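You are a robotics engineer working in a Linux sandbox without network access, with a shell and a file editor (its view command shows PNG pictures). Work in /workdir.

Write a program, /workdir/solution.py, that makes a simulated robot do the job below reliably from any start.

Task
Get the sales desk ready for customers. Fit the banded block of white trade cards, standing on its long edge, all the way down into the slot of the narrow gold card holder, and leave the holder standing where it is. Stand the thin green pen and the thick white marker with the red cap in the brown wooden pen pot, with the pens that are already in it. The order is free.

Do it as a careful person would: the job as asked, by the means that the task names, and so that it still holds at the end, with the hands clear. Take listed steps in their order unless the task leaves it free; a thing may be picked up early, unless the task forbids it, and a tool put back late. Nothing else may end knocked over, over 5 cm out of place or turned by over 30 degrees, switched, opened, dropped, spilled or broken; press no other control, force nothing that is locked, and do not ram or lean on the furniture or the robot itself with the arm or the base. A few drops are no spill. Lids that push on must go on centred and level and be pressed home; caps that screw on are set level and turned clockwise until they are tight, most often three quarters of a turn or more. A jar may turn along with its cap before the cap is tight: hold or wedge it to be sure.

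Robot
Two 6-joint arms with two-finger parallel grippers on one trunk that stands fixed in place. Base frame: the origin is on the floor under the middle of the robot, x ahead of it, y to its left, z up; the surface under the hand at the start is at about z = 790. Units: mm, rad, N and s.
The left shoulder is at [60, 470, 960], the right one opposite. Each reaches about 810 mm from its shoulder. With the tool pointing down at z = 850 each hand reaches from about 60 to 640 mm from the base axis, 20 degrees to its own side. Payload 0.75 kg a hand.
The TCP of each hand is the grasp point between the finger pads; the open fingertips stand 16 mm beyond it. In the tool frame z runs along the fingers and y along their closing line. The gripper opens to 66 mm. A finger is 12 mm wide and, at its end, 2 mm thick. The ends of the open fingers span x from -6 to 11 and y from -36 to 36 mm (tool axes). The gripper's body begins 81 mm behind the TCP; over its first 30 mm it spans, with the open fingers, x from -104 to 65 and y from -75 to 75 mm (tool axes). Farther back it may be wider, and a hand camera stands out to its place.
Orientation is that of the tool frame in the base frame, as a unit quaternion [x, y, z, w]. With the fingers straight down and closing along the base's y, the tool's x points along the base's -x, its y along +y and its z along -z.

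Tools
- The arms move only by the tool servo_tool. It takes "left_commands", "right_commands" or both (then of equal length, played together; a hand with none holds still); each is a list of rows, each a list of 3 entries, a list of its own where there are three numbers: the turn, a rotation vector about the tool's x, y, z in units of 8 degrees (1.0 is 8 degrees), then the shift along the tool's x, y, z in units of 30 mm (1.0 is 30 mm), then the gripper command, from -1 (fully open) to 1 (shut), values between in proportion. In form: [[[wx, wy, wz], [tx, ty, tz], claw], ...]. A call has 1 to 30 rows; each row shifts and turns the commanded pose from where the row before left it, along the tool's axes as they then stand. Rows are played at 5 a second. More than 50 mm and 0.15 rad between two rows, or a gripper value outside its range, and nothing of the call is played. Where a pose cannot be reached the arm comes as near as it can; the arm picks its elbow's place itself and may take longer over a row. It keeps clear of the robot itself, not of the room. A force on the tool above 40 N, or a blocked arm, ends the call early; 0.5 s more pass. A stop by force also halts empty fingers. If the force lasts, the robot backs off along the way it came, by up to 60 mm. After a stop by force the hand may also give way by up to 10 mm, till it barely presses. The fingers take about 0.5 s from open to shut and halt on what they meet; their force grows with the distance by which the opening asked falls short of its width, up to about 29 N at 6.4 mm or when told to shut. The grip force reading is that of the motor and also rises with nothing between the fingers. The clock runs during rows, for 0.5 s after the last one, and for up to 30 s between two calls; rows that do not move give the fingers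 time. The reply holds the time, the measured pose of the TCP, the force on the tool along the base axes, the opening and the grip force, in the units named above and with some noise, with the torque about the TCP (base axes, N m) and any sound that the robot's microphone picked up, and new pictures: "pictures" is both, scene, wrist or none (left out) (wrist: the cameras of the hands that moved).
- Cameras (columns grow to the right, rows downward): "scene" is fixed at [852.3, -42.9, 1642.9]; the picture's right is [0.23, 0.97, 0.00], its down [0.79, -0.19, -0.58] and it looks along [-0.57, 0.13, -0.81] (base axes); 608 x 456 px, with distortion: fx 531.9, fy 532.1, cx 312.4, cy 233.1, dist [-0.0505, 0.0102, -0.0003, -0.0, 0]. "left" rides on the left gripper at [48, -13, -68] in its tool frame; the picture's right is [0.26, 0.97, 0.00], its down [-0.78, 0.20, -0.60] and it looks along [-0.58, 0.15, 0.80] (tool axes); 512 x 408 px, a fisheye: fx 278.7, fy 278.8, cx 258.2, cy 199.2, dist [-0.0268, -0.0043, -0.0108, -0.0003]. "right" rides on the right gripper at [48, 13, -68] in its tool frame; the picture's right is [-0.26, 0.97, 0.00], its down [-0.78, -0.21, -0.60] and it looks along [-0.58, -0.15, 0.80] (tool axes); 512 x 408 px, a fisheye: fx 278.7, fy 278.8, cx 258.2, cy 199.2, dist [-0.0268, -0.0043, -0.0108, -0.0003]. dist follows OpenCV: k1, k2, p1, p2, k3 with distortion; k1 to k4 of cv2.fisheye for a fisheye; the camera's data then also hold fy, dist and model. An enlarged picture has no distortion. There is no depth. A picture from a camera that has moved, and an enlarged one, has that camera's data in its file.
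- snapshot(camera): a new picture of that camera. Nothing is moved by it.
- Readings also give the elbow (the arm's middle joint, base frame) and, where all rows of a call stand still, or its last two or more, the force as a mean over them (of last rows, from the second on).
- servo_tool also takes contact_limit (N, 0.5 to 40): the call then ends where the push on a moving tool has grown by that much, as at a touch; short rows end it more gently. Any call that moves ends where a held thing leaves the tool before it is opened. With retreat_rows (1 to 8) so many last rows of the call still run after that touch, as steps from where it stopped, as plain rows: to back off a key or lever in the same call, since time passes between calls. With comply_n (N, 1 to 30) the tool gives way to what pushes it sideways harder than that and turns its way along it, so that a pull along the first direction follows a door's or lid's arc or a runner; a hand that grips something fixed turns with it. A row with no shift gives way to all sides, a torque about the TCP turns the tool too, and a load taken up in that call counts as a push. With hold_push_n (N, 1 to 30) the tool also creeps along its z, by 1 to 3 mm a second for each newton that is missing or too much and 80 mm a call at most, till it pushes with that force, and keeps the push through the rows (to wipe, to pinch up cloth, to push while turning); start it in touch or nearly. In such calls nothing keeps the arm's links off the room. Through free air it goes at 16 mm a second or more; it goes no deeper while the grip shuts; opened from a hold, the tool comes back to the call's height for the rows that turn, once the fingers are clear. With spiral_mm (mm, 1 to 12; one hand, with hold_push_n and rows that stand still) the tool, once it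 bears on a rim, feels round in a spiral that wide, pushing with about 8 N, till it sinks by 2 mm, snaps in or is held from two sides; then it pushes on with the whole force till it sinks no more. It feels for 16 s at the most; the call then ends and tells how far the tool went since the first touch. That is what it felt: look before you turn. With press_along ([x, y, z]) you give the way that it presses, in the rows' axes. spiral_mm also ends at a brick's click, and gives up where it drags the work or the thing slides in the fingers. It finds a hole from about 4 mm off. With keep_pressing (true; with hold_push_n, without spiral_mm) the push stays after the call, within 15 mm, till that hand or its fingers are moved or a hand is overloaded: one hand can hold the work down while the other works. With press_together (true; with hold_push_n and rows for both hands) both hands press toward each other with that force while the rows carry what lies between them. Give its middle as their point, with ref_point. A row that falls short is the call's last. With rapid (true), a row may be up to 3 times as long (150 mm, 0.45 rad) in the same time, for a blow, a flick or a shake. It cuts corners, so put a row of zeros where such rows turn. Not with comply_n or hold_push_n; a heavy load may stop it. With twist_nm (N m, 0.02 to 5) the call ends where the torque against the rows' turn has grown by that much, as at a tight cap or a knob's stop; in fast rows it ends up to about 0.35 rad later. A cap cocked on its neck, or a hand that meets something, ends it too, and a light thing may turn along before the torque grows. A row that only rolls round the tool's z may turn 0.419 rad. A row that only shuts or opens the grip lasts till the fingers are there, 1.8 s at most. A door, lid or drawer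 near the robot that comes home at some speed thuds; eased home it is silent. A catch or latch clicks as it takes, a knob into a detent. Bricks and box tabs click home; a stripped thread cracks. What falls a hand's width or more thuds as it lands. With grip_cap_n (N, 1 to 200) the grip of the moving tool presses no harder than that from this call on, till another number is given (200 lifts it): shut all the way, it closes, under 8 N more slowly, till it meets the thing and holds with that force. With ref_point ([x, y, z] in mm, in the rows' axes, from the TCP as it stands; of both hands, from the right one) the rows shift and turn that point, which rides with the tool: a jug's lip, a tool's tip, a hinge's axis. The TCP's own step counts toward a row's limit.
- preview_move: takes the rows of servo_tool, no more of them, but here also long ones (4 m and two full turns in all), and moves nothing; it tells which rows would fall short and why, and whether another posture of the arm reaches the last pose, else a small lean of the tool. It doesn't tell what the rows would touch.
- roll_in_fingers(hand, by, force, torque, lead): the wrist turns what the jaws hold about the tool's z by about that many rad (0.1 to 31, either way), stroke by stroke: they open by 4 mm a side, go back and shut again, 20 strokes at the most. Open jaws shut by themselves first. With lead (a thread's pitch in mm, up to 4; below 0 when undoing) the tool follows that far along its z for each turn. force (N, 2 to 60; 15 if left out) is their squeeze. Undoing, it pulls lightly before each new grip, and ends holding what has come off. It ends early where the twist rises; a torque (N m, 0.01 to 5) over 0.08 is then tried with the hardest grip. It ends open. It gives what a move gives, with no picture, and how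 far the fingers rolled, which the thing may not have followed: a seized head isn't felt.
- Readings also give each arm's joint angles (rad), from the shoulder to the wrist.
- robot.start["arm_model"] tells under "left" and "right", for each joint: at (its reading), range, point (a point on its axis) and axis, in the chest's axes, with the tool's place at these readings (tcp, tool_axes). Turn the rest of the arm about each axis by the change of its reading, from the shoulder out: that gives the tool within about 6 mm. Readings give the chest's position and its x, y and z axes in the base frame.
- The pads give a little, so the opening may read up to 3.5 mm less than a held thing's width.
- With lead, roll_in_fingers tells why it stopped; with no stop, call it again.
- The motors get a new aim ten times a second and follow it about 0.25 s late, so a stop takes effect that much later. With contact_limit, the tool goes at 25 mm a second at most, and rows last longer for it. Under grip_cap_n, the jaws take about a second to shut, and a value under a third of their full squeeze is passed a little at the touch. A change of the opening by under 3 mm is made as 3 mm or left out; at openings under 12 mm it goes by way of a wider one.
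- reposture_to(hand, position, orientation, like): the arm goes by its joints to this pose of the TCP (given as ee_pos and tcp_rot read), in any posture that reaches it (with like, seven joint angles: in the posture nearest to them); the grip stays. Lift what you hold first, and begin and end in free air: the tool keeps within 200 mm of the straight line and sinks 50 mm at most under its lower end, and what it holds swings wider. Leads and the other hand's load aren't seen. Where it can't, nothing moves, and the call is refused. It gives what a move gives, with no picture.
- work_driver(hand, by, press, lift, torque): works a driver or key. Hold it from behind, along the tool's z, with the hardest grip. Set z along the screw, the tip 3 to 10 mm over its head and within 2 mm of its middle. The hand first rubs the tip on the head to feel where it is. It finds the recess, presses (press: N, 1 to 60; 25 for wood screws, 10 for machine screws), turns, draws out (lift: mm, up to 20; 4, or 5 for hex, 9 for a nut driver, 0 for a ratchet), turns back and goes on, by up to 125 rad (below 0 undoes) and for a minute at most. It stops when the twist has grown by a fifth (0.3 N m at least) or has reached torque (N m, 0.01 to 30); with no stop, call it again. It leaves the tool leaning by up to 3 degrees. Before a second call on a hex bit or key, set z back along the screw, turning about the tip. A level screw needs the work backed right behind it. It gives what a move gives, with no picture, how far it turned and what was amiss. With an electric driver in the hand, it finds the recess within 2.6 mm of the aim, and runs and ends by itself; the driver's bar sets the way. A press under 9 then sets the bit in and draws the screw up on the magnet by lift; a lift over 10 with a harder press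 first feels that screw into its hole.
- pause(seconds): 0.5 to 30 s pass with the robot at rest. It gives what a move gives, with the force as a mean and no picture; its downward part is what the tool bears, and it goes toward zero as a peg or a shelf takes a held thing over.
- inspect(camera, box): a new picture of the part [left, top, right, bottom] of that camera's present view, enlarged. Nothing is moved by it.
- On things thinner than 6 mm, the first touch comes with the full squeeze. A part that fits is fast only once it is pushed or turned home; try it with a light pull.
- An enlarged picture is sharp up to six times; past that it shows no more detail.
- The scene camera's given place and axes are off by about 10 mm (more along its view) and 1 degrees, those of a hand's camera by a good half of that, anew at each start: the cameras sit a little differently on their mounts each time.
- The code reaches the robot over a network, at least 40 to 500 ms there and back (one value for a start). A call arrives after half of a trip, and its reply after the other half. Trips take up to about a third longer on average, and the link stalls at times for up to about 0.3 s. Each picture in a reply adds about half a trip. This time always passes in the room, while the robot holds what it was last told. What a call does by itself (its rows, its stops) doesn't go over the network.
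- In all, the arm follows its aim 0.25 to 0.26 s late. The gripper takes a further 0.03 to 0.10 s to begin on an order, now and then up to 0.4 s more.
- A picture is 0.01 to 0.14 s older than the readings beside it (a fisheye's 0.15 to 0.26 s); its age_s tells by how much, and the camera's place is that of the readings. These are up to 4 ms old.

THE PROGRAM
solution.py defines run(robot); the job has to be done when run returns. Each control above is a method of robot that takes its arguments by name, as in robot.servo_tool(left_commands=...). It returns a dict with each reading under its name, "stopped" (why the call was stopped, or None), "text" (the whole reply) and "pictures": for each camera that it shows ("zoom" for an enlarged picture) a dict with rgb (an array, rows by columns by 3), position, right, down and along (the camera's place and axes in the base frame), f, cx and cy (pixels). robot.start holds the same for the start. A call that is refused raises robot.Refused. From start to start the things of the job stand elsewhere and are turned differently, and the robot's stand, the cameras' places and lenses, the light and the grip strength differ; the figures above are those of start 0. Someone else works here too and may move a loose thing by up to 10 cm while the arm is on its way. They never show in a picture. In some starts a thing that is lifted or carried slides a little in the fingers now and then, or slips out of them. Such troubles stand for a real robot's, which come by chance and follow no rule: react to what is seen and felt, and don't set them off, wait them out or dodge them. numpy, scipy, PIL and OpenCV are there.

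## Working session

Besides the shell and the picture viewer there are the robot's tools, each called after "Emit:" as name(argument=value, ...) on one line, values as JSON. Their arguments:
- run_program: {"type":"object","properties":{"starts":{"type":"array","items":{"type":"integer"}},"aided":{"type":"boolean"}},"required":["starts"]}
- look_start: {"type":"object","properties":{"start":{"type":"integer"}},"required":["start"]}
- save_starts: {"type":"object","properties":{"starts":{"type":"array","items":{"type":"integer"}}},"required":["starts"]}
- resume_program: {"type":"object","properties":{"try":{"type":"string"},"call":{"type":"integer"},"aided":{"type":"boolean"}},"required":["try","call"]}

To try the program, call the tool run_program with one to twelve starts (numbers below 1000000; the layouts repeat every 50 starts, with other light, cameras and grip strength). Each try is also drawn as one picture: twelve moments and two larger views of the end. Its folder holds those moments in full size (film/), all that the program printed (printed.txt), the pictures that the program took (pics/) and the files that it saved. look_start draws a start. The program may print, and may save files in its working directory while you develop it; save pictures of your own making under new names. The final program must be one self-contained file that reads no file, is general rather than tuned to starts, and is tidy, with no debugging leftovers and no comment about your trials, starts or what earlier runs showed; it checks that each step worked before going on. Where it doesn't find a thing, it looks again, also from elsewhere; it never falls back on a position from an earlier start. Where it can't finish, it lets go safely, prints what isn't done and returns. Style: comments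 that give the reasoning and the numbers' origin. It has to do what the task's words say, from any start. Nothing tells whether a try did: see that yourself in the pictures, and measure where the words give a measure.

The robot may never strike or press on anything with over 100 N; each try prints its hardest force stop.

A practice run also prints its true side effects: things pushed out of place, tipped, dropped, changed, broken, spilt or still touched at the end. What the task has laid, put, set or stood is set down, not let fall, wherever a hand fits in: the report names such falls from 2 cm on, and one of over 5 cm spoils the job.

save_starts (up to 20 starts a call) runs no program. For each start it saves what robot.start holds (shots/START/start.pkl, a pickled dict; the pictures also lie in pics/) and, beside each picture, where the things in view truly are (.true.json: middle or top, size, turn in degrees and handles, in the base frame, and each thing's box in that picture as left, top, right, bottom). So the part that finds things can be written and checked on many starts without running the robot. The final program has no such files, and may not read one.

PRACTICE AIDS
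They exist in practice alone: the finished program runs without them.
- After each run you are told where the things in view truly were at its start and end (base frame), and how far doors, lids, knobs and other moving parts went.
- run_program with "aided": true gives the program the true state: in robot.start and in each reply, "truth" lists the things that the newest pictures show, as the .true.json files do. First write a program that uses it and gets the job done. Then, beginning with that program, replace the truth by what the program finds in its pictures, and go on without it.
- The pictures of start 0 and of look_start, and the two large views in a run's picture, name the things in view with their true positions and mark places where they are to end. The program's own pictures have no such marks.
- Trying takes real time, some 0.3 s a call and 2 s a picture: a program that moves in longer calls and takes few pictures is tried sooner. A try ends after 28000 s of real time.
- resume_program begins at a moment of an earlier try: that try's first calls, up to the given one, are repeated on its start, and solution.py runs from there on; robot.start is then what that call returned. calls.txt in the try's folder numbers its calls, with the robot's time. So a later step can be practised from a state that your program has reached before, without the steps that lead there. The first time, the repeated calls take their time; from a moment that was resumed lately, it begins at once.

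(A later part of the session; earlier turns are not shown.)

```bash
cd /workdir; cat src/50_rig.py
```

```text
# ---------------------------------------------------------------------------------------------------
# Arms and cameras
# ---------------------------------------------------------------------------------------------------

OPEN = 66.0
# Friction holds a joint until its command leads it by this much, and by 0.08 degrees more for each N m
# that it bears: half the width of the loops that the joints' readings show in slow moves to and fro.
DEAD_BAND = np.array([0.14, 0.51, 0.08, 0.18, 0.19, 0.14]) * DEG


def hand_solid(gap):
    """What a hand hides from a camera: the fingers, made a little stouter, and the body."""
    fingers = [(finger(side, max(gap - 2, 0), 62) * [1.1, 1.03, 1] + [0, 0, 1], "dark") for side in (-1, 1)]
    return Solid(fingers + [(box((-104, 40), (-30, 30), (-200, -81)), "dark"),
                            (box((-25, 25), (-75, 75), (-125, -81)), "dark")])


def hand_balls(gap):
    """Balls (x, y, z, radius) that cover a hand. Those of the body stand 5 mm or more outside it."""
    balls = []
    for depth, side in itertools.product((1, 4, 8, 13, 20, 28, 38, 50, 65), (-1, 1)):
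        inner, outer = 0.3 + 0.076 * depth, 1.7 + 0.4 * depth
        radius = (outer - inner) / 2
        balls += [(x, side * (gap / 2 + inner + radius), 16 - depth, radius)
                  for x in np.linspace(-2 - 0.32 * depth + radius, 8 + 0.21 * depth - radius, 3)]
    balls += [(x, y, -98, 22) for x, y in grid(np.linspace(-87, 48, 5), np.linspace(-58, 58, 5))]
    return np.array(balls + [(50, 0, -82, 30), (-20, 0, -150, 70), (0, 0, -205, 55)])


def resample(chain, postures):
    """Postures along a path through `postures`, one for each row, which slow down toward every corner."""
    path = []
    for a, b in zip(postures, postures[1:]):
        shares = np.linspace(0, 1, 61)
        tools = chain.tool(a + shares[:, None] * (b - a))
        turns = np.linalg.norm(np.diff(tools[:, :3, :3], axis=0), axis=(1, 2)) / np.sqrt(2)
        lengths = np.maximum(np.linalg.norm(np.diff(tools[:, :3, 3], axis=0), axis=1), 270 * turns)
        lengths = np.r_[0, np.cumsum(np.maximum(lengths, 2.5 * abs(b - a).max()) + 1e-6)]
        # Steps grow from 8 to 30 mm (or 0.11 rad), well inside what a row may do.
        rate = 1 / np.minimum(30, 8 + 0.5 * np.minimum(lengths, lengths[-1] - lengths))
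        rows = np.r_[0, np.cumsum(np.diff(lengths) * (rate[1:] + rate[:-1]) / 2)]
        count = int(rows[-1]) + 1
        path += [a + share * (b - a) for share in np.interp(np.arange(1, count + 1) * rows[-1] / count, rows, shares)]


class Arm:
    """Moves one hand by its true pose, as the survey knows it."""

    def __init__(self, rig, side):
        self.rig, self.side, self.chain = rig, side, rig.survey.chains[side]
        self.play = rig.survey.play()
        self.aim = self.reading()  # the commanded pose, which the rows move on from
        self.lead = np.zeros(6)  # by how much each joint's command is ahead of it
        self.claw = -1.0

    def reading(self):
        return from_quaternion(self.rig.reply[f"{self.side}_tcp_rot"], self.rig.reply[f"{self.side}_ee_pos"])

    def joints(self):
        return np.array(self.rig.reply[f"{self.side}_joint angles"])[Chain.REAL]

    def gap(self):
        return self.rig.reply[f"{self.side}_finger_gap"]

    def error(self):
        return self.rig.survey.error(self.side, self.joints(), self.play)

    def posture(self):
        return self.joints() + self.error()

    def pose(self):
        return self.chain.tool(self.posture())

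    def command(self, poses):
        """Lead the commanded pose through `poses`, in rows within the limits of 50 mm and 0.15 rad."""
        poses = [pose for a, b in zip([self.aim, *poses], poses) for pose in line(a, b, 36)]
        for first in range(0, len(poses), 30):
            rows = []
            for pose in poses[first:first + 30]:
                step = (untwist(inverse(self.aim) @ pose) / np.repeat([8 * DEG, 30], 3)).round(6).tolist()
                rows.append([step[:3], step[3:], self.claw])
                self.aim = pose
            stopped = self.rig.call("servo_tool", **{f"{self.side}_commands": rows})["stopped"]
            if stopped:
                self.aim, self.lead = self.reading(), np.zeros(6)
                raise Setback(f"the {self.side} arm was stopped: {stopped}")

    def grip(self, gap):
        self.claw = float(np.clip(1 - 2 * gap / OPEN, -1, 1))
        self.command([self.aim] * 2)

    def relax(self):
        """Take the lead off the joints. Under it they would creep on by a millimetre a second."""
        if self.lead.any():
            joints, self.lead = self.chain.nearest(self.aim, self.joints()) - self.lead, np.zeros(6)
            self.command([self.chain.tool(joints)])

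    def follow(self, postures, learning, limit):
        """Play true postures, one a row, with each joint's command a dead band ahead of it.

        Of what each joint misses in the end, up to `limit`, the share `learning` is put down to the
        commanded pose not being where it was thought to be.
        """
        goals, leads = [self.joints()], []
        held, way, error = self.joints(), np.zeros(6), self.error()
        for posture in postures:
            goal = posture - self.rig.survey.error(self.side, posture - error, self.play)
            moving = abs(goal - held) > 0.06 * DEG  # one step of the readings
            way, held = np.where(moving, np.sign(goal - held), way), np.where(moving, goal, held)
            goals.append(goal)
            leads.append(way * (DEAD_BAND + 0.08 * DEG * abs(self.chain.loads(goal))))
        commands = np.array(goals) + [leads[0], *leads]  # the first row only takes up the slack
        self.command(self.chain.tool(commands))
        miss, self.lead = self.joints() - goals[-1], leads[-1]
        if abs(miss).max() < 0.5:
            self.aim = self.chain.tool(commands[-1] + learning * np.clip(miss, -limit, limit))
        else:
            # Passing a straight wrist, the arm has chosen the flipped posture.
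            self.rig.call("reposture_to", hand=self.side, position=self.aim[:3, 3].tolist(),
                          orientation=to_quaternion(self.aim), like=np.insert(goals[-1], 2, 0).tolist())

    def travel(self, postures):
        """Go through free air along true postures."""
        self.play = self.rig.survey.play()
        self.follow(resample(self.chain, [self.posture(), *postures]), 0.8, np.inf)

    def slide(self, target, step=7.0):
        """Move straight to a true pose. A hand that is held up must not learn to push much harder."""
        postures = [self.posture()]
        for pose in line(self.pose(), target, step):
            postures.append(self.chain.nearest(pose, postures[-1]))
        self.follow(postures[1:], 0.5, 0.6 * DEG)

    def above(self, target):
        return self.pose()[2, 3] - target[2, 3]

    def miss(self, target):
        """How far the hand is to the side of a pose. An angle counts by what it does at a pen's foot."""
        pose = self.pose()
        return max(np.linalg.norm((pose - target)[:2, 3]), 110 * apart(pose, target)[1])

    def settle(self, target, tolerance):
        """Line the hand up over a place. Each correction scatters by 1 to 2 mm, so it gets less fussy."""
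        for allowed in tolerance * np.array([1, 1.2, 1.5, 2]):
            if self.miss(target) < allowed and -3 < self.above(target) < 12:
                break
            self.slide(shift(z=np.clip(self.above(target), 0, 4)) @ target)

    def lower(self, target):
        """Go down in short stages, so that a hand that meets something can't press hard or stray far.

        The arm gives 1 mm for each 1.3 N, and a free hand ends within 2 or 3 mm of its aim.
        """
        stages = line(self.pose(), target, 20)
        for stage, slack in zip(stages, [4] * (len(stages) - 1) + [2]):
            self.slide(stage)
            if slack < self.above(stage) < 9:
                self.slide(stage)
            if self.above(stage) > 5 or self.miss(stage) > 8:
                raise Setback(f"the {self.side} hand is held up on its way down")


class Rig:
    """The two arms, the three cameras and the survey that ties them together."""

    def __init__(self, robot):
        self.robot, self.reply = robot, robot.start
        self.survey = Survey({side: Chain(side, robot.start) for side in SIDES})
        self.arms = {side: Arm(self, side) for side in SIDES}
        self.cameras, self.desk_colours, self.first_views = {}, {}, {}
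        for source in ("scene", *SIDES):
            picture = robot.start["pictures"][source]
            pose = shift(*picture["position"])
            left, _, right = np.linalg.svd(np.transpose([picture[axis] for axis in ("right", "down", "along")]))
            pose[:3, :3] = left @ right
            if source == "scene":
                self.cameras[source] = self.survey.frame(pose, spread(1.6, (12, 12, 20)))
            else:
                mount = inverse(self.arms[source].reading()) @ pose
                self.cameras[source] = self.survey.frame(mount, spread(0.7, 6), source)
            self.first_views[source] = self.develop(source, picture)

    def call(self, name, **arguments):
        try:
            reply = getattr(self.robot, name)(**arguments)
        except self.robot.Refused as refusal:
            raise Setback(f"{name} was refused: {refusal}") from refusal
        if "left_ee_pos" in reply:
            self.reply = reply
        return reply

    def rest(self):
        """Bring both arms to a standstill. That also outlasts the age of a picture, up to 0.26 s."""
        for arm in self.arms.values():
            arm.relax()

    def stances(self):
        return {side: Stance(arm.joints(), arm.play) for side, arm in self.arms.items()}

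    def pose(self, frame, stances=None):
        return self.survey.locate(frame, stances or self.stances())[0]

    def develop(self, source, picture):
        view = View(source, picture, self.stances())
        colour = view.desk_colour(self.pose(self.cameras[source]), self.desk_colours.get(source))
        self.desk_colours.setdefault(source, colour)
        view.classify(colour)
        return view

    def snapshot(self, source):
        self.rest()
        return self.develop(source, self.call("snapshot", camera=source)["pictures"][source])

    def zoom(self, source, points):
        """An enlarged picture of the part of a camera's view that holds `points` (in the camera's frame)."""
        self.rest()
        whole = self.first_views[source]
        pixels = whole.pixels(points)
        low, high = np.maximum(pixels.min(0), 0), np.minimum(pixels.max(0), whole.size - 1)
        if (high - low).max() > 260:
            return self.snapshot(source)
        half = max((high - low).max() / 2, 40)  # six times is as far as enlarging helps
        middle = np.clip((low + high) / 2, half, whole.size - 1 - half)
        corners = [int(value) for value in (*(middle - half), *(middle + half))]
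        return self.develop(source, self.call("inspect", camera=source, box=corners)["pictures"]["zoom"])
```

```bash
cd /workdir; cat src/60_planner.py
```

```text
# ---------------------------------------------------------------------------------------------------
# Clearances, routes, grasps and places
# ---------------------------------------------------------------------------------------------------

DESK_MIDDLE = np.array([480.0, 0.0, DESK])  # of the part that both hands reach
FAR = 40.0  # clearances aren't worked out beyond this
FOREARM_BALLS = grid((60, 130, 200), [0], [0], [50])

# A box with rounded edges. With `ring`, its x is the distance from a circle of that radius: a tube.
# A loose one may be nudged aside if there is no other way.
Obstacle = namedtuple("Obstacle", "pose half rounding ring loose", defaults=(0, 0, False))
# Poses to choose from, each with a cost. Grasps are poses of the tool in the thing's frame.
Options = namedtuple("Options", "poses costs")
# The tool's pose at the touch, the height from which it comes down, and the posture up there.
Move = namedtuple("Move", "cost side tool height posture")
Plan = namedtuple("Plan", "cost pick grasp width put last")


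def block_obstacle(pose, corners):
    low, high = corners.min(0), corners.max(0)
    return Obstacle(pose @ shift(*(low + high) / 2), (high - low) / 2)


def along(point, direction):
    """The pose at a point whose x axis has that direction."""
    x, y, z = direction.T
    return shift(*point.T) @ turn("z", np.arctan2(y, x)) @ turn("y", -np.arctan2(z, np.hypot(x, y)))


def rod_obstacle(a, b, radius, loose=False):
    return Obstacle(along((a + b) / 2, b - a), np.array([np.linalg.norm(b - a) / 2, 0, 0]), radius, 0, loose)


def clearance(poses, balls, obstacles, floor=DESK):
    """For each pose, the least distance of the balls that it carries from the obstacles and the floor."""
    result = np.empty(len(poses))
    for first in range(0, len(poses), 2000):
        points = apply(poses[first:first + 2000].astype(np.float32), balls[:, :3].astype(np.float32))
        gaps = np.minimum(points[..., 2] - balls[:, 3] - floor, FAR)
        x, y, z = np.moveaxis(points, -1, 0).copy()
        for pose, half, rounding, ring, loose in obstacles:
            size = abs(pose[:3, :3]) @ (half + [ring, ring, 0]) + rounding + FAR + balls[:, 3:]
            near = (abs(x - pose[0, 3]) < size[:, 0]) & (abs(y - pose[1, 3]) < size[:, 1])
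            near = np.nonzero(near & (z < pose[2, 3] + size[:, 2]))
            local = apply(inverse(pose), points[near])
            if ring:
                local[:, 0], local[:, 1] = np.hypot(local[:, 0], local[:, 1]) - ring, 0
            outside = abs(local) - half
            distance = np.linalg.norm(np.maximum(outside, 0), axis=1) + np.minimum(outside.max(1), 0)
            distance -= rounding + balls[near[1], 3]
            if loose:
                distance = 1.1 + 2 * np.logaddexp(0, (distance - 1.1) / 2)  # as tight as may be, but never shut
            gaps[near] = np.minimum(gaps[near], distance)
        result[first:first + 2000] = gaps.min(1)
    return result


def tightness(gaps):
    """The cost of a clearance. Things are placed to about 2 mm, so 9 mm are plenty and 1 mm is the least."""
    return np.where(gaps > 1, 16 * ramp(gaps, 9, 0) ** 2, np.inf)


def carried(pose, balls):
    return np.c_[apply(pose, balls[:, :3]), balls[:, 3]]


def find_route(arm, goal, balls, obstacles):
    """The shortest of some joint paths to a posture that is clear: straight, or raised and drawn in."""
    start, chain = arm.posture(), arm.chain
    # Leaning the shoulder back lifts the hand; bending the elbow with it draws the hand in.
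    lifts = [np.array([0, -back, bend * back, 0, 0, 0])
             for back, bend in itertools.product((0.1, 0.2, 0.35, 0.55, 0.8), (0, 0.5, 1))]
    routes = [[start, goal]] + [[start, (start + goal) / 2 + lift, goal] for lift in lifts]
    routes += [[start, start + a, goal + b, goal] for a, b in itertools.product([np.zeros(6), *lifts], repeat=2)]
    weights = np.array([1, 1, 0.7, 0.3, 0.3, 0.2])
    best, best_excess = None, -np.inf
    for route in sorted(routes, key=lambda r: np.linalg.norm(np.diff(r, axis=0) * weights, axis=1).sum()):
        if (np.array(route[1:]) < chain.low + 0.02).any() or (np.array(route[1:]) > chain.high - 0.02).any():
            continue
        tools = chain.tool(np.vstack([np.linspace(a, b, 4 + int(abs(b - a).max() / 0.03))
                                      for a, b in zip(route, route[1:])]))
        gaps = clearance(tools, balls, obstacles)
        gone = np.r_[0, np.cumsum(np.linalg.norm(np.diff(tools[:, :3, 3], axis=0), axis=1))]
        # At speed the hand is up to 20 mm off its path. Near its ends the path is as tight as they are.
        needed = np.minimum(25, np.minimum(gaps[0] + 0.15 * gone, gaps[-1] + 0.15 * (gone[-1] - gone)) - 2)
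        excess = (gaps - needed).min()
        if excess > best_excess:
            best, best_excess = route, excess
        if excess >= 0:
            break
    if best_excess < -10:
        raise Setback(f"no clear way for the {arm.side} arm")
    return best[1:]


def rate(chain, tools, height, balls, obstacles, backing=False):
    """Cost of coming straight down by `height` to each tool pose, and the posture at the top."""
    (_, low), (postures, high) = chain.solve(tools), chain.solve(shift(z=height) @ tools)
    both = np.maximum(low, high)
    costs, postures = both.min(1), postures[np.arange(len(tools)), both.argmin(1)]
    checks = [(shift(z=z), np.eye(4)) for z in np.linspace(0, height, 2 + int(height / 40))]
    checks += [(np.eye(4), shift(z=-z)) for z in (20, 45) if backing]
    # The elbow is up, so the forearm lies no lower than the line from the wrist to the shoulder.
    wrists = apply(tools, [0, 0, -chain.hand])
    worst = tightness(clearance(along(wrists, chain.shoulder - wrists), FOREARM_BALLS, obstacles))
    for before, after in checks:
        open_ = np.isfinite(costs + worst)
        # The fingertips are meant to reach the desk, so for this purpose it lies 9 mm lower.
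        gaps = clearance(before @ tools[open_] @ after, balls, obstacles, DESK - 9)
        worst[open_] = np.maximum(worst[open_], tightness(gaps))
    return costs + worst, postures


def pinch(point, tilt, flip, depth):
    """The tool pose, closing along y, whose fingertips reach `depth` past a point; tilt 0 is from above.

    The middle of the fingertips lies 3 mm along the tool's x.
    """
    return shift(*point) @ turn("y", tilt) @ turn("z", flip) @ turn("x", np.pi) @ shift(-3, 0, depth - 16)


class Kind:
    """How one sort of thing lies, is gripped and is put in its place."""

    name = home = None
    rests = ()  # its poses on a level surface, those that are closest to its goal first
    height = entry = None  # from how high it is lowered into its place, and where it is about to enter
    balls = None

    def grasps(self, rest):
        """Options for a thing that lies in `rest`, and the width that they grip."""
        raise NotImplementedError

    def places(self):
        """Options for its pose in the frame of the thing that it goes into."""
        raise NotImplementedError

    def is_seated(self, pose):
        """Is this pose, in the frame of the thing that it goes into, all the way in?"""
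        raise NotImplementedError

    def nearest_rest(self, pose):
        return max(self.rests, key=lambda rest: rest[2, :3] @ pose[2, :3])


class Cards(Kind):
    name, home = "cards", "holder"
    # On a long edge, on an end and on a face; either way up.
    rests = [shift(z=height) @ turn(axis, angle * DEG) for height, axis, angle in (
        (27, "x", 0), (27, "x", 180), (45, "y", 90), (45, "y", -90), (10, "x", 90), (10, "x", -90))]
    height, entry = HOLDER_TOP + 12, HOLDER_TOP + 4
    balls = np.c_[np.vstack([grid((-45, 45), (-10, 10), np.linspace(-27, 27, 10)),
                             grid(np.linspace(-30, 30, 5), (-10, 10), (-27, 0, 27))]), np.zeros(70)]

    def grasps(self, rest):
        """A toppled block is stood on an end and then on its edge, each time by a hand tilted half way."""
        up, level = rest[2, :3].round(), inverse(rest) @ shift(*rest[:3, 3])
        halfway = np.array([35, 45, 55]) * DEG
        tilts = around(60, 10) * DEG if up[2] else up[0] * halfway if up[0] else np.r_[halfway, -halfway]
        poses, costs = [], []
        for tilt, flip in itertools.product(tilts, (0, np.pi)):
            if up[1]:
                poses.append(level @ pinch((24 * np.sign(tilt), 0, 0), tilt, flip, 3))
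            else:
                # The fingers reach 15 mm down the faces, which keeps them 12 mm above the holder's low walls.
                # A tilted hand grips toward the end on its own side, so that its body clears the block.
                poses.append((level if up[2] else np.eye(4)) @ pinch((32 * np.sin(tilt), 0, 17), tilt, flip, 5))
            costs.append(2 * (tilt / (45 * DEG)) ** 2 if up[2] else 0)
        return Options(np.array(poses), np.array(costs)), 54.0 if up[1] else 20.0

    def places(self):
        # Out at the end of an arm's reach, the block has to go in leaning; let go, it rights itself.
        lean, side, drop, over, flip = grid(around(20, 4) * DEG, around(10, 1), (0, 7, 14), (0, np.pi), (0, np.pi)).T
        lowest = 27 * np.cos(lean) + 10 * abs(np.sin(lean))
        poses = shift(0, side, HOLDER_FLOOR + lowest + drop) @ turn("x", lean + over) @ turn("z", flip)
        return Options(poses, abs(lean) / (3 * DEG) + 0.7 * drop)

    def is_seated(self, pose):
        # Caught on the rim, it would stand 27 mm higher at one end or at both.
        ends = apply(pose, [[-45, 0, 0], [45, 0, 0]])
        return (abs(ends - [0, 0, HOLDER_FLOOR + 27]) < [62, 15, 13]).all() and abs(pose[2, 2]) > 0.9


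class Pen(Kind):
    """A round thing with its length along x. `ends` are (x, cost) of the grips that let it hang down."""

    home = "pot"
    height, entry = 162.0, POT_RIM + 5  # the former lifts the foot 15 mm over the tops of the pens in the pot

    def __init__(self, name, radius, ends):
        self.name, self.radius, self.ends, self.rests = name, radius, ends, [shift(z=radius)]
        self.length = 2 * SHAPES[name].high[0]
        spots = np.linspace(-1, 1, 17) * (self.length / 2 - radius)
        self.balls = np.c_[spots, np.zeros((17, 2)), np.full(17, radius)]

    def grasps(self, rest):
        poses, costs = [], []
        for (x, cost), tilt, flip in itertools.product([*self.ends, (0, 0)], around(45, 15) * DEG, (0, np.pi)):
            # The lower corner of the 10 mm wide fingertips stops half a millimetre over the desk.
            depth = (self.radius - 0.5 - 5 * abs(np.sin(tilt))) / np.cos(tilt)
            poses.append(pinch((x, 0, 0), tilt, flip, depth))
            costs.append(cost + 1.5 * (tilt / (45 * DEG)) ** 2 + 3 * ramp(depth, 4, 1))
        return Options(np.array(poses), np.array(costs)), 2 * self.radius

    def places(self):
        # Upright or leaning a little outward, as it will stand once it is let go.
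        poses, costs = [], []
        for azimuth, out, lean, drop, end in itertools.product(
                circle(10), POT_INSIDE - self.radius - np.array([4.5, 7, 10, 15]), (0, 2 * DEG), (3, 10), (-1, 1)):
            poses.append(turn("z", azimuth) @ shift(out, 0, POT_FLOOR + drop) @ turn("y", lean)
                         @ shift(z=self.length / 2) @ turn("y", end * np.pi / 2))
            costs.append(0.2 * drop - lean / (3 * DEG))
        return Options(np.array(poses), np.array(costs))

    def is_seated(self, pose):
        return np.hypot(*pose[:2, 3]) < POT_OUTSIDE and pose[2, 3] < POT_FLOOR + self.length / 2 + 20


KINDS = (Cards(), Pen("marker", 8.7, ((-57, 0), (55, 0.5))), Pen("pen", 5.0, ((-51, 0), (47, 3))))
PICK_HEIGHT = 45.0
PICK_ROOM, RELEASE_ROOM = 24.0, 7.0  # by how much the fingers open wider than the thing
ANY_TILT = (0, 8, -8, 16, -16, 30, -30, 50, -50)
RELAY_COST = 7.0  # a stop on the desk counts as much as passing something at 3 mm
DEAD_END_COST = 60.0  # for a stop from which one more move doesn't get the thing home: the last choice


class Planner:
    """Finds the cheapest way to bring one thing home, with stops on the desk to change the grasp."""

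    def __init__(self, kind, chains, obstacles, home, free_spots):
        self.kind, self.chains, self.obstacles, self.free_spots = kind, chains, obstacles, free_spots
        self.known_stations = {}
        poses, costs = kind.places()
        poses = home @ poses
        for z in np.linspace(0, kind.height, 7):
            costs = costs + tightness(clearance(shift(z=z) @ poses, kind.balls, obstacles, 0)) * (1 if z == 0 else 0.05)
        if isinstance(kind, Pen):
            # Keep the best two places in each sector of the pot; at each the hand may face any way.
            azimuths = np.arctan2(*(poses[:, :2, 3] - home[:2, 3]).T)
            sectors = np.round(azimuths / (20 * DEG)) + 100 * (poses[:, 2, 0] > 0)
            order = np.argsort(costs)
            keep = np.concatenate([order[sectors[order] == sector][:2] for sector in np.unique(sectors)])
            poses = (poses[keep][:, None] @ turn("x", circle(10))).reshape(-1, 4, 4)
            costs = np.repeat(costs[keep], len(circle(10)))
        self.places = Options(poses[np.isfinite(costs)], costs[np.isfinite(costs)])

    def best(self, side, options, grasp, height, gap, backing=False):
        """The best move of a hand with this grasp to one of the thing's poses in `options`."""
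        tools = options.poses @ grasp
        usable = tools[:, 2, 2] < -0.3  # the fingers point downward
        if not usable.any():
            return Move(np.inf, side, None, height, None)
        costs, postures = rate(self.chains[side], tools[usable], height, hand_balls(min(gap, OPEN)), self.obstacles,
                               backing)
        costs = costs + options.costs[usable]
        return Move(costs.min(), side, tools[usable][costs.argmin()], height, postures[costs.argmin()])

    def homing(self, side, grasp, width):
        return self.best(side, self.places, grasp, self.kind.height, width + RELEASE_ROOM / 2, True)

    def stations(self, rest):
        """Poses on the bare desk, each with the cost of bringing the thing home from there."""
        spots, costs = self.free_spots
        yaws = circle(15)
        poses = (shift(*spots.T, DESK)[:, None] @ turn("z", yaws) @ rest).reshape(-1, 4, 4)
        room = clearance(poses, self.kind.balls, self.obstacles, 0)
        costs = np.repeat(costs, len(yaws)) + 3 * ramp(room, FAR, 20) + RELAY_COST
        poses, costs = poses[room > 20], costs[room > 20]
        grasps, width = self.kind.grasps(rest)
        onward = DEAD_END_COST + 0.03 * np.linalg.norm(poses[:, :3, 3] - DESK_MIDDLE, axis=1)
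        for side in SIDES:
            homing = grasps.costs + [self.homing(side, grasp, width).cost for grasp in grasps.poses]
            for g in np.argsort(homing)[:min(8, np.isfinite(homing).sum())]:
                picking, _ = rate(self.chains[side], poses @ grasps.poses[g], PICK_HEIGHT,
                                  hand_balls(min(width + PICK_ROOM, OPEN)), self.obstacles)
                onward = np.minimum(onward, picking + homing[g])
        # The best ones may all be out of the first hand's reach, so a sample of the others stays too.
        order = np.argsort(costs + onward)
        keep = np.r_[order[:400], order[400::5]]
        return Options(poses[keep], (costs + onward)[keep])

    def stop(self, side, grasp, width, tilts=(0,)):
        """The best move to a station, in the first way of resting that this grasp allows.

        A thing that has turned in the fingers may have to come down tilted, with one end first.
        """
        index = int(np.argmax([(rest @ grasp)[2, 2] < -0.5 for rest in self.kind.rests]))
        if index not in self.known_stations:
            self.known_stations[index] = self.stations(self.kind.rests[index])
        poses, costs = self.known_stations[index]
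        for tilt in tilts:
            tipped = twist([*grasp[:3, 1] * tilt * DEG, 0, 0, 0])
            lift = -apply(self.kind.rests[index] @ tipped, SHAPES[self.kind.name].corners)[:, 2].min()
            options = Options(shift(z=lift * bool(tilt)) @ poses @ tipped, costs + abs(tilt))
            move = self.best(side, options, grasp, PICK_HEIGHT, width + PICK_ROOM)
            if np.isfinite(move.cost):
                break
        return move

    def onward(self, side, grasp, width, tilts):
        """The best move of a hand that holds the thing so, and whether that brings it home."""
        homing = self.homing(side, grasp, width)
        stop = self.stop(side, grasp, width, tilts) if tilts and homing.cost > RELAY_COST else homing
        return (stop, False) if stop.cost < homing.cost else (homing, True)

    def pick(self, pose):
        """The best pick of the thing at `pose`, with the move that is to follow."""
        rest = self.kind.nearest_rest(pose)
        grasps, width = self.kind.grasps(rest)
        # A hand that leans sideways reaches farther. The thing turns to match the fingers as they shut.
        leans = around(20, 5) * DEG
        picks = []
        for side, (grasp, cost) in itertools.product(SIDES, zip(*grasps)):
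            axis = np.cross(grasp[:3, 1], rest[2, :3])
            poses = np.array([pose @ twist([*axis * lean, 0, 0, 0]) for lean in leans])
            move = self.best(side, Options(poses, cost + abs(leans) / (2.5 * DEG)), grasp, PICK_HEIGHT,
                             width + PICK_ROOM)
            if np.isfinite(move.cost):
                picks.append((move, grasp))
        best = Plan(np.inf, None, None, None, None, None)
        for relay in (False, True):
            for move, grasp in sorted(picks, key=lambda each: each[0].cost):
                # A way with a stop has two more moves, which seldom cost less than 9 with the last one.
                if move.cost + relay * (RELAY_COST + 9) < best.cost:
                    put, last = self.onward(move.side, grasp, width, (0,) * relay)
                    if move.cost + put.cost < best.cost:
                        best = Plan(move.cost + put.cost, move, grasp, width, put, last)
        if not np.isfinite(best.cost):
            raise Setback(f"no hand can bring the {self.kind.name} to the {self.kind.home}")
        return best
```

```bash
cd /workdir; cat src/70_scout.py; cat src/dev_tail.py
```

```text
# ---------------------------------------------------------------------------------------------------
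# Finding and measuring the things
# ---------------------------------------------------------------------------------------------------

# The plane in front of the robot, as far as the hands can work, in steps of half the thinnest thing's width.
AREA_XS, AREA_YS = np.arange(200, 760, 5), np.arange(-560, 480, 5)
AREA = grid(AREA_XS, AREA_YS)
# Directions round the pot, and points on a pen that leans on the rim there: it stands 12 mm from the
# middle, leans out by 11 degrees and ends 35 mm over the rim.
POT_AZIMUTHS = circle(3)
POT_PEN_HEIGHTS = np.array([11, 124, 131, 138, 145, 150])
POT_PENS = apply(turn("z", POT_AZIMUTHS), np.c_[12 + 0.194 * (POT_PEN_HEIGHTS - POT_FLOOR), [0] * 6, POT_PEN_HEIGHTS])

# The best match of a thing's template near its expected place: the move (x, y, yaw) that leads there,
# the share of the thing that the camera can see, how well that share matches (1 = perfectly), and how
# well the worst of its paints does.
Glimpse = namedtuple("Glimpse", "view move exposed quality weakest")


class Thing:
    """Its frame is None while it is lost. `rest` is its pose on the plane in which it is free to move."""

    def __init__(self, name, rests=(np.eye(4),)):
        self.name, self.shape, self.rests = name, SHAPES[name], rests
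        self.frame, self.rest = None, rests[0]

    def hand(self):
        return self.frame and self.frame.side


class Scout:
    def __init__(self, rig):
        self.rig, self.survey = rig, rig.survey
        self.things = {name: Thing(name) for name in ("holder", "pot")}
        self.things.update({kind.name: Thing(kind.name, kind.rests) for kind in KINDS})
        self.wide_views = list(rig.first_views.values())
        # For each direction round the pot: 0 where no pen leans, else how much another look there is worth.
        self.pot_doubts = np.ones(len(POT_AZIMUTHS))
        self.monitor = None

    def pose(self, name):
        return self.rig.pose(self.things[name].frame)

    def desk_in(self, view):
        return inverse(self.rig.pose(self.rig.cameras[view.source], view.stances)) @ shift(z=DESK)

    def expect(self, thing, pose, rest, degrees, millimetres, side=None, loose=1):
        """Start afresh from a guess that is this good within the plane of `rest`, and tight across it."""
        axes = abs(rest[:3, :3].T)
        sigmas = spread(axes @ [0.3 * loose, 0.3 * loose, degrees], axes @ [millimetres, millimetres, 0.4 * loose])
        thing.frame, thing.rest = self.survey.frame(pose, sigmas, side), rest
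        if thing.name == "pot":
            self.pot_doubts[:] = 1

    def moved(self, thing, move):
        return self.survey.local(thing.frame) @ inverse(thing.rest) @ planar(*move) @ thing.rest

    def cover(self, source, thing, stances):
        """A test for points in a camera's frame: does a hand or another thing hide them?"""
        camera = self.rig.pose(self.rig.cameras[source], stances)
        solids = [(other.shape, self.rig.pose(other.frame, stances))
                  for other in self.things.values() if other.frame and other is not thing]
        for side, arm in self.rig.arms.items():
            joints, play = stances[side]
            solids.append((hand_solid(arm.gap()), arm.chain.tool(joints + self.survey.error(side, joints, play))))
        if self.monitor is not None:
            solids.append((MONITOR, self.monitor))
        solids = [(solid, inverse(pose) @ camera) for solid, pose in solids]
        return lambda points: np.any([solid.cast(pose[:3, 3], apply(pose, points))[0] < 0.997
                                      for solid, pose in solids], axis=0)

    def in_sight(self, source, thing, stances, points):
        """Which of some points, in a camera's frame, are in its view and not hidden by anything else."""
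        whole = self.rig.first_views[source]
        return whole.shows(whole.pixels(points)) & (points[:, 2] > 20) & ~self.cover(source, thing, stances)(points)

    def exposed(self, source, thing, stances):
        """The share of a thing that a camera can see, and the template of that share."""
        pose, _ = self.survey.relate(self.rig.cameras[source], thing.frame, stances)
        points, layers, weights = thing.shape.template(inverse(pose)[:3, 3])
        weights = weights * self.in_sight(source, thing, stances, apply(pose, points))
        share = weights[layers < len(PAINTS)].sum()
        return share, (points, layers, weights / max(share, 0.01))

    def glimpse(self, thing, source, reach=None, least=0.3):
        """Search a close-up for a thing, around where it is expected. None if too little of it would show."""
        self.rig.rest()
        shape, stances = thing.shape, self.rig.stances()
        exposed, template = self.exposed(source, thing, stances)
        if exposed < least:
            return None
        pose, sigmas = self.survey.expect(self.rig.cameras[source], thing.frame, stances)
        swing = 10 * DEG if reach else min(3 * abs(thing.rest[2, :3]) @ sigmas[:3] + 4 * DEG, 35 * DEG)
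        reach = reach or min(3 * sigmas[3:].max() + 7, 70)
        margin = 0.7 * reach + (45 if thing.name == "pot" else 5)  # the pens in the pot are wanted too
        view = self.rig.zoom(source, apply(pose, grid(*zip(shape.low - margin, shape.high + margin))))
        yaws = [0.0] if thing.name == "pot" else around(swing, 4 * DEG)
        plane, spots = pose @ inverse(thing.rest), grid(around(reach, 3), around(reach, 3))
        quality, *move = view.search(shape, plane, thing.rest, spots, yaws, 3, 2, template)[0]
        points, layers, weights = template
        ratings = view.rate(apply(plane @ planar(*move) @ thing.rest, points), layers)
        shares, sums = (np.bincount(layers, values)[:len(PAINTS)] for values in (weights, weights * ratings))
        return Glimpse(view, move, exposed, quality, (sums[shares > 0.05] / shares[shares > 0.05]).min())

    def measure(self, thing, source, reach=None, strict=False):
        """Look at a thing where it is expected. True: measured. False: it isn't there. None: can't tell.

        A mere candidate is judged strictly: most of it has to show, with each of its paints.
        """
        glimpse = self.glimpse(thing, source, reach, 0.5 if strict else 0.3)
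        if glimpse is None:
            return None
        view, camera = glimpse.view, self.rig.cameras[source]
        pose, sigmas = self.survey.expect(camera, thing.frame, view.stances)
        promising = glimpse.quality > 0.55 and glimpse.weakest > 0.3 if strict else glimpse.quality > 0.45
        fit = self.outline(thing, glimpse, pose, sigmas) if promising else None
        if fit is None or fit.share < (0.55 if strict else 0.45) or fit.count < 25:
            return False if glimpse.exposed > 0.5 and glimpse.quality < 0.45 else None
        sighting = self.survey.sighting(camera, thing.frame, view.stances, fit)
        x, y, yaw = glimpse.move
        far = np.hypot(x, y) > 3 * sigmas[3:].max() + 3 or abs(yaw) > 3 * abs(thing.rest[2, :3]) @ sigmas[:3] + 4 * DEG
        if far and self.survey.surprise(sighting) > 40:
            self.expect(thing, self.moved(thing, glimpse.move), thing.rest, 6, 15, thing.hand())
            sighting = sighting._replace(thing=thing.frame)
        self.survey.add(sighting)
        if thing.name == "pot":
            self.note_gaps(view)
        return True

    def outline(self, thing, glimpse, expected, sigmas):
        """The best of several edge fits, from where the template matched and from where it was expected."""
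        found = expected @ inverse(thing.rest) @ planar(*glimpse.move) @ thing.rest
        doubt = np.minimum(1.5 * sigmas, spread(3, 15)) + spread(0.4, 1.5)
        hidden = self.cover(glimpse.view.source, thing, glimpse.view.stances)
        fits = [glimpse.view.fit(thing.shape, start, doubt, hidden, window)
                for start, window in ((found, 5), (found, 2.5), (found, 1.2), (expected, 2.5))]
        return max((fit for fit in fits if fit), key=lambda fit: fit.share * fit.count ** 0.3, default=None)

    def hunt(self, thing, view, rests):
        """Search a whole picture for a thing on the desk, and take a closer look at the best candidates."""
        plane, desk_top = self.desk_in(view), self.desk_top()
        yaws = [0.0] if thing.name == "pot" else circle(10)
        candidates = []
        for rest in rests:
            spots = view.likely(thing.shape, plane, rest, desk_top)
            if len(spots):
                candidates += [(*found, rest) for found in view.search(thing.shape, plane, rest, spots, yaws, 5, 5)]
        for score, x, y, yaw, rest in sorted(candidates, key=lambda each: -each[0])[:4]:
            if score > 0.2:
                self.expect(thing, shift(z=DESK) @ planar(x, y, yaw) @ rest, rest, 10, 60)
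                if self.measure(thing, view.source, reach=12, strict=True):
                    return True
        thing.frame = None
        return False

    def search(self, thing, sources):
        """Hunt for a thing with these cameras: as it last stood and, failing that, toppled."""
        first = [thing.rest if any(thing.rest is rest for rest in thing.rests) else thing.rests[0]]
        others = [rest for rest in thing.rests if rest is not first[0]]
        snapshot = cache(self.rig.snapshot)
        return any(self.hunt(thing, snapshot(source), rests) for rests in (first, others) for source in sources)

    def measure_fingers(self, side):
        """The open fingers in the first picture tell where on the hand its camera sits."""
        view, camera = self.rig.first_views[side], self.rig.cameras[side]
        frame = self.survey.frame(np.eye(4), spread(0.01, 0.01), side)
        pose, sigmas = self.survey.expect(camera, frame, view.stances)

        def beyond_tips(points):
            return apply(inverse(pose), points)[:, 2] < -12

        starts = [pose @ shift(x, y) for x, y in grid((-7, 0, 7), (-7, 0, 7))]
        fits = [view.fit(FINGERS, start, sigmas, beyond_tips, 7) for start in starts]
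        fit = max((fit for fit in fits if fit), key=lambda fit: fit.count, default=None)
        if fit and fit.share > 0.4:
            self.survey.add(self.survey.sighting(camera, frame, view.stances, fit))

    def find_monitor(self):
        """The monitor is where all wide pictures together show the most of a dark panel on a foot."""
        spots = grid(np.arange(500, 950, 10), np.arange(-550, 200, 15))
        tiles, scores = np.floor(spots / [60, 150]), np.zeros(len(spots))
        for view, tile in itertools.product(self.wide_views, np.unique(tiles, axis=0)):
            group = (tiles == tile).all(1)
            scores[group] += view.match(MONITOR, self.desk_in(view), np.eye(4), spots[group], 0)
        self.monitor = shift(*spots[scores.argmax()], DESK)

    def against_desk(self, source, stances):
        """For each direction round the pot: would a camera see a pen that leans there against the desk?"""
        pot = self.things["pot"]
        pose, _ = self.survey.relate(self.rig.cameras[source], pot.frame, stances)
        eye, tops = inverse(pose)[:3, 3], POT_PENS[:, 3]
        clear = (unit(eye - tops)[:, 2] > 0.35) & (pot.shape.cast(eye, tops)[1] == MISS)
        return clear & self.in_sight(source, pot, stances, apply(pose, tops))

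    def note_gaps(self, view):
        """No pen leans where something pale shows through. A shiny clip is pale too, but under 4 mm wide."""
        pose, _ = self.survey.relate(self.rig.cameras[view.source], self.things["pot"].frame, view.stances)
        seen = apply(pose, POT_PENS[:, 1:5])
        pixels = view.pixels(seen)
        pale = view.colours[PAINT["desk"]] + view.colours[PAINT["white"]] > 40
        room = sample(cv2.distanceTransform(pale.astype(np.uint8), cv2.DIST_L2, 5), pixels)
        free = (room * np.linalg.norm(seen, axis=2) / view.lens["f"] > 2) & view.shows(pixels)
        self.pot_doubts *= (free.sum(1) < 2) * np.where(self.against_desk(view.source, view.stances), 0.25, 1)

    def pot_pens(self):
        """Rods, in the pot's frame, wherever a pen may lean.

        A pen's half width and the 2 mm above put its middle over 9 degrees from a gap. Where the gaps
        that different views show have eaten into it, it is still in the middle between them.
        """
        away = abs(wrap(POT_AZIMUTHS[:, None] - POT_AZIMUTHS[self.pot_doubts == 0])).min(1, initial=np.pi).round(4)
        middle = (away > 4 * DEG) & (away >= np.roll(away, 1)) & (away >= np.roll(away, -1))
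        return POT_PENS[(away > 10 * DEG) | middle][:, [0, -1]]

    def bare_desk(self):
        """A map of the area that is 1 where wide pictures show the bare desk. Specks of its colour don't count."""
        bare = np.zeros(len(AREA), bool)
        for view in self.wide_views:
            pixels = view.pixels(apply(self.desk_in(view), np.c_[AREA, np.zeros(len(AREA))]))
            bare |= (view.paint(PAINT["desk"], pixels[None])[0] > 0.5) & view.shows(pixels)
        bare = bare.reshape(len(AREA_XS), -1).astype(np.uint8)
        bare = cv2.morphologyEx(bare, cv2.MORPH_OPEN, np.ones((7, 7), np.uint8))
        return cv2.morphologyEx(bare, cv2.MORPH_CLOSE, np.ones((9, 9), np.uint8))  # across seams and glints

    def desk_top(self):
        """The spots within the outline of the desk: pale drawers and the floor beside it can mimic the cards."""
        _, patches, statistics, _ = cv2.connectedComponentsWithStats(self.bare_desk())
        sizes = statistics[:, cv2.CC_STAT_AREA] * (np.arange(len(statistics)) > 0)
        hull = ConvexHull(AREA[(sizes >= 0.15 * sizes.max())[patches.ravel()]])
        return AREA[(AREA @ hull.equations[:, :2].T + hull.equations[:, 2] < 1).all(1)]

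    def free_spots(self):
        """Places with bare desk all round them, each with a cost that keeps away from the desk's edges."""
        bare = np.pad(binary_fill_holes(self.bare_desk()), 1).astype(np.uint8)  # the holes are things and glints
        inland = 5 * cv2.distanceTransform(bare, cv2.DIST_L2, 5)[1:-1, 1:-1].ravel()
        keep = (inland >= 80) & (AREA % 30 == 0).all(1) & (abs(AREA[:, 1]) < 220)
        return AREA[keep], 3 * ramp(inland[keep], 130, 80)

    def obstacles(self, without=None):
        """The robot's stand, the monitor and the things on the desk. The goods behind the pot are fenced off."""
        obstacles = [block_obstacle(np.eye(4), box((-300, 190), (-700, 700), (0, 900)))]
        if self.monitor is not None:
            obstacles += [block_obstacle(self.monitor, corners) for corners, _ in MONITOR.parts]
        for name, thing in self.things.items():
            if not thing.frame or thing.hand() or name == without:
                continue
            pose = self.pose(name)
            if name == "holder":
                obstacles += [block_obstacle(pose, corners) for corners in HOLDER_PARTS[:5]]
            elif name == "pot":
                half = np.array([POT_OUTSIDE - POT_INSIDE, 0, POT_RIM]) / 2
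                obstacles.append(Obstacle(pose @ shift(z=half[2]), half, 0, POT_INSIDE + half[0]))
                obstacles += [rod_obstacle(*apply(pose, ends), 5.5, True) for ends in self.pot_pens()]
                obstacles.append(block_obstacle(shift(*pose[:3, 3]), box((50, 400), (70, 600), (0, 400))))
            elif name == "cards":
                obstacles.append(block_obstacle(pose, thing.shape.corners))
            else:
                # One that stands in the pot has leant over a little since it was let go.
                (length, radius, _), standing = thing.shape.high, abs(pose[2, 0]) > 0.7
                ends = apply(pose, [[radius - length, 0, 0], [length - radius, 0, 0]])
                obstacles.append(rod_obstacle(*ends, radius + 5 * standing, standing))
        return obstacles




# ======================= practice only =======================
import os, pickle, signal, sys, time, traceback
np.set_printoptions(precision=1, suppress=True, linewidth=200)
_NAMES = {'holder': 'card holder', 'pot': 'pen pot', 'cards': 'banded trade cards', 'pen': 'pen', 'marker': 'marker pen'}
_LOG, _T0, _TXT = [], time.time(), open('dev.txt', 'w')
_STATE = {'n': 0, 'ov': 0, 'truth': None, 't': 0}
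def _say(*a):
    print(f"[{_STATE['n']} {_STATE['t']:.0f}s]", *a, file=_TXT, flush=True)
class _Stop(BaseException):
    pass
class _Spy:
    def __init__(s, robot):
        s._r, s.start, s.Refused = robot, robot.start, robot.Refused
        _LOG.append(('start', {}, s._pack(robot.start)))
    def _pack(s, r):
        r = dict(r)
        r['pictures'] = {k: {**p, 'rgb': cv2.imencode('.png', p['rgb'])[1]} for k, p in (r.get('pictures') or {}).items()}
        return r
    def __getattr__(s, name):
        def f(**k):
            _STATE['n'] += 1
            if _STATE['n'] > 1500 or time.time() - _T0 > 3000: raise _Stop()
            try: r = getattr(s._r, name)(**k)
            except s.Refused as e:
                _LOG.append((name, k, str(e))); _say('REFUSED', name, e); raise
            _LOG.append((name, k, s._pack(r)))
            _STATE['t'] = r.get('t', _STATE['t'])
            if r.get('truth') and r.get('pictures'): _STATE['truth'] = r['truth']
            if r.get('stopped'): _say('STOPPED', name, r['stopped'])
            return r
        return f
def _true(name):
    for t in _STATE['truth'] or []:
        if t['name'] == _NAMES[name] and 'centre' in t and not (name == 'pen' and t['size'][2] > 145 and t['size'][1] < 11.5): return t
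def _wrapm(cls, name, after):
    old = getattr(cls, name)
    def new(self, *a, **k):
        r = old(self, *a, **k); after(self, r, *a, **k); return r
    setattr(cls, name, new)
_LAST = {}
def _glimpse(self, g, thing, source, reach=None, least=0.3):
    _LAST.clear(); _LAST['g'] = g
    if g and least < 0.2: _measure(self, 'glimpse', thing, source)
_wrapm(Scout, 'glimpse', _glimpse)
_wrapm(Scout, 'outline', lambda s, r, t, g, e, sg: _LAST.update(fit=r, sg=sg[3:].max()))
def _measure(self, r, thing, source, **k):
    g, fit, txt = _LAST.get('g'), _LAST.get('fit'), ''
    if g is None: return _say(f'{thing.name}/{source} hidden')
    view = g.view
    _STATE['ov'] += 1
    im = view.rgb.astype(np.uint8).copy()
    P = fit.pose if fit else self.survey.relate(self.rig.cameras[source], thing.frame, view.stances)[0] @ inverse(thing.rest) @ planar(*g.move) @ thing.rest
    for x, y in view.pixels(apply(P, thing.shape.edges(inverse(P)[:3, 3])[0])):
        if abs(x) < 2000 and abs(y) < 2000: cv2.circle(im, (int(x * 16), int(y * 16)), 10, (0, 255, 255) if fit else (255, 0, 255), -1, cv2.LINE_AA, 4)
    if fit: txt = f"sg {_LAST['sg']:.1f} sh {fit.share:.2f} n {fit.count}"
    if r is True:
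        s = self.survey.sightings[-1]; m = self.survey.residual(s)[0]; P = self.pose(thing.name); c = apply(P, thing.shape.middle)
        txt += f' res {m @ s.weight @ m:.0f} f{thing.frame.block.start} at {c.round()} yaw {np.degrees(np.arctan2(P[1, 0], P[0, 0])):.0f}'
        t = _true(thing.name)
        if t: txt += f" err {c - t['centre']}"
        if thing.name == 'pot':
            for p in view.pixels(apply(fit.pose, POT_PENS[self.pot_doubts == 0, 3])): cv2.circle(im, (int(p[0]), int(p[1])), 1, (0, 255, 0), -1)
    os.makedirs('ov', exist_ok=True); cv2.imwrite(f"ov/{_STATE['ov']:03d}.jpg", im[..., ::-1])
    _say(f"#{_STATE['ov']} {thing.name}/{source}", r, f'q {g.quality:.2f}/{g.weakest:.2f}/{g.exposed:.2f} mv {np.hypot(*g.move[:2]):.0f},{g.move[2] / DEG:.0f}', txt)
_wrapm(Scout, 'measure', lambda s, r, t, src, **k: _measure(s, r, t, src))
def _runs(s):
    a = np.round(np.degrees(np.arctan2(*s.pot_pens()[:, 1, 1::-1].T))).astype(int) % 360
    return ' '.join(f'{g[0]}-{g[-1]}' for g in np.split(a, np.flatnonzero(np.diff(a) > 3) + 1) if len(g))
_wrapm(Job, 'study_pot', lambda s, r: _say('POTPENS', _runs(s.scout), 'doubt', s.scout.pot_doubts.sum()))
_wrapm(Job, 'let_go', lambda s, r, k, h: _say('LET GO', k.name, h and untwist(s.seats[k.name])[3:]))
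_wrapm(Job, 'is_home', lambda s, r, k: s.things[k.name].frame and _say('IS_HOME', k.name, r, (inverse(s.scout.pose(k.home)) @ s.scout.pose(k.name))[:3, 3]))
_wrapm(Scout, 'find_monitor', lambda s, r: _say('MONITOR', s.monitor[:2, 3], s.things['pot'].frame and (s.monitor - s.pose('pot'))[:2, 3] - [117, -450]))
_wrapm(Arm, 'slide', lambda s, r, t, *a: _STATE.setdefault('miss', []).append(f'{s.miss(t):.1f}/{s.above(t):.0f}'))
_wrapm(Planner, 'onward', lambda s, r, *a: len(a[3]) > 1 and r[0].tool is not None and _say('ONWARD', r[1], _desc(r[0])))
def _desc(m):
    R = m.tool[:3, :3]
    return f"{m.side[0]} {m.cost:.1f} p{m.tool[:3, 3].round()} tilt{np.degrees(np.arccos(-R[2, 2])):.0f} hd{np.degrees(np.arctan2(R[1, 2], R[0, 2])):.0f} q{np.degrees(m.posture[3:]).round()}"
_wrapm(Planner, 'pick', lambda s, r, *a, **k: _say('PLAN', s.kind.name, f'{r.cost:.1f}', _desc(r.pick), '| HOME' if r.last else '| relay', _desc(r.put)))
_wrapm(Arm, 'lower', lambda s, r, t: _say('lowered', s.side, (s.pose() - t)[:3, 3], f'{apart(s.pose(), t)[1] / DEG:.1f}deg F', s.rig.reply[s.side + '_ft_force'], 'misses', *_STATE.pop('miss', [])))
_wrapm(Arm, 'grip', lambda s, r, g: g < 60 and _say('grip', s.side, f'{g:.0f} ->', s.gap()))
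_wrapm(Scout, 'hunt', lambda s, r, t, v, *a: r or _say('hunt failed', t.name, v.source))
_wrapm(Job, 'prepare', lambda s, r: _say('PREPARED', 'spots', len(s.scout.free_spots()[0]),
       *[f'\n   {a} off {s.survey.values[s.survey.offsets[a]] / DEG} mount {s.mount(a)[:3, 3]}' for a in SIDES]))
_print = print
def print(*a, **k):
    _print(*a, **k)
    if 'file' not in k: _print(f"[{_STATE['n']}] PRINT", *a, file=_TXT, flush=True)
_run = run
def run(robot):
    def alarm(*a): raise _Stop()
    try: signal.signal(signal.SIGALRM, alarm); signal.alarm(3300)
    except Exception as e: _say('no alarm', e)
    try: _run(_Spy(robot))
    except BaseException:
        _say(traceback.format_exc()); _print('EXCEPTION', traceback.format_exc()[-400:])
    finally:
        _say('END real', round(time.time() - _T0), 'cpu', round(time.process_time()), 'MB', __import__('resource').getrusage(0).ru_maxrss // 1024)
        pickle.dump(_LOG, open('log.pkl', 'wb'))
```

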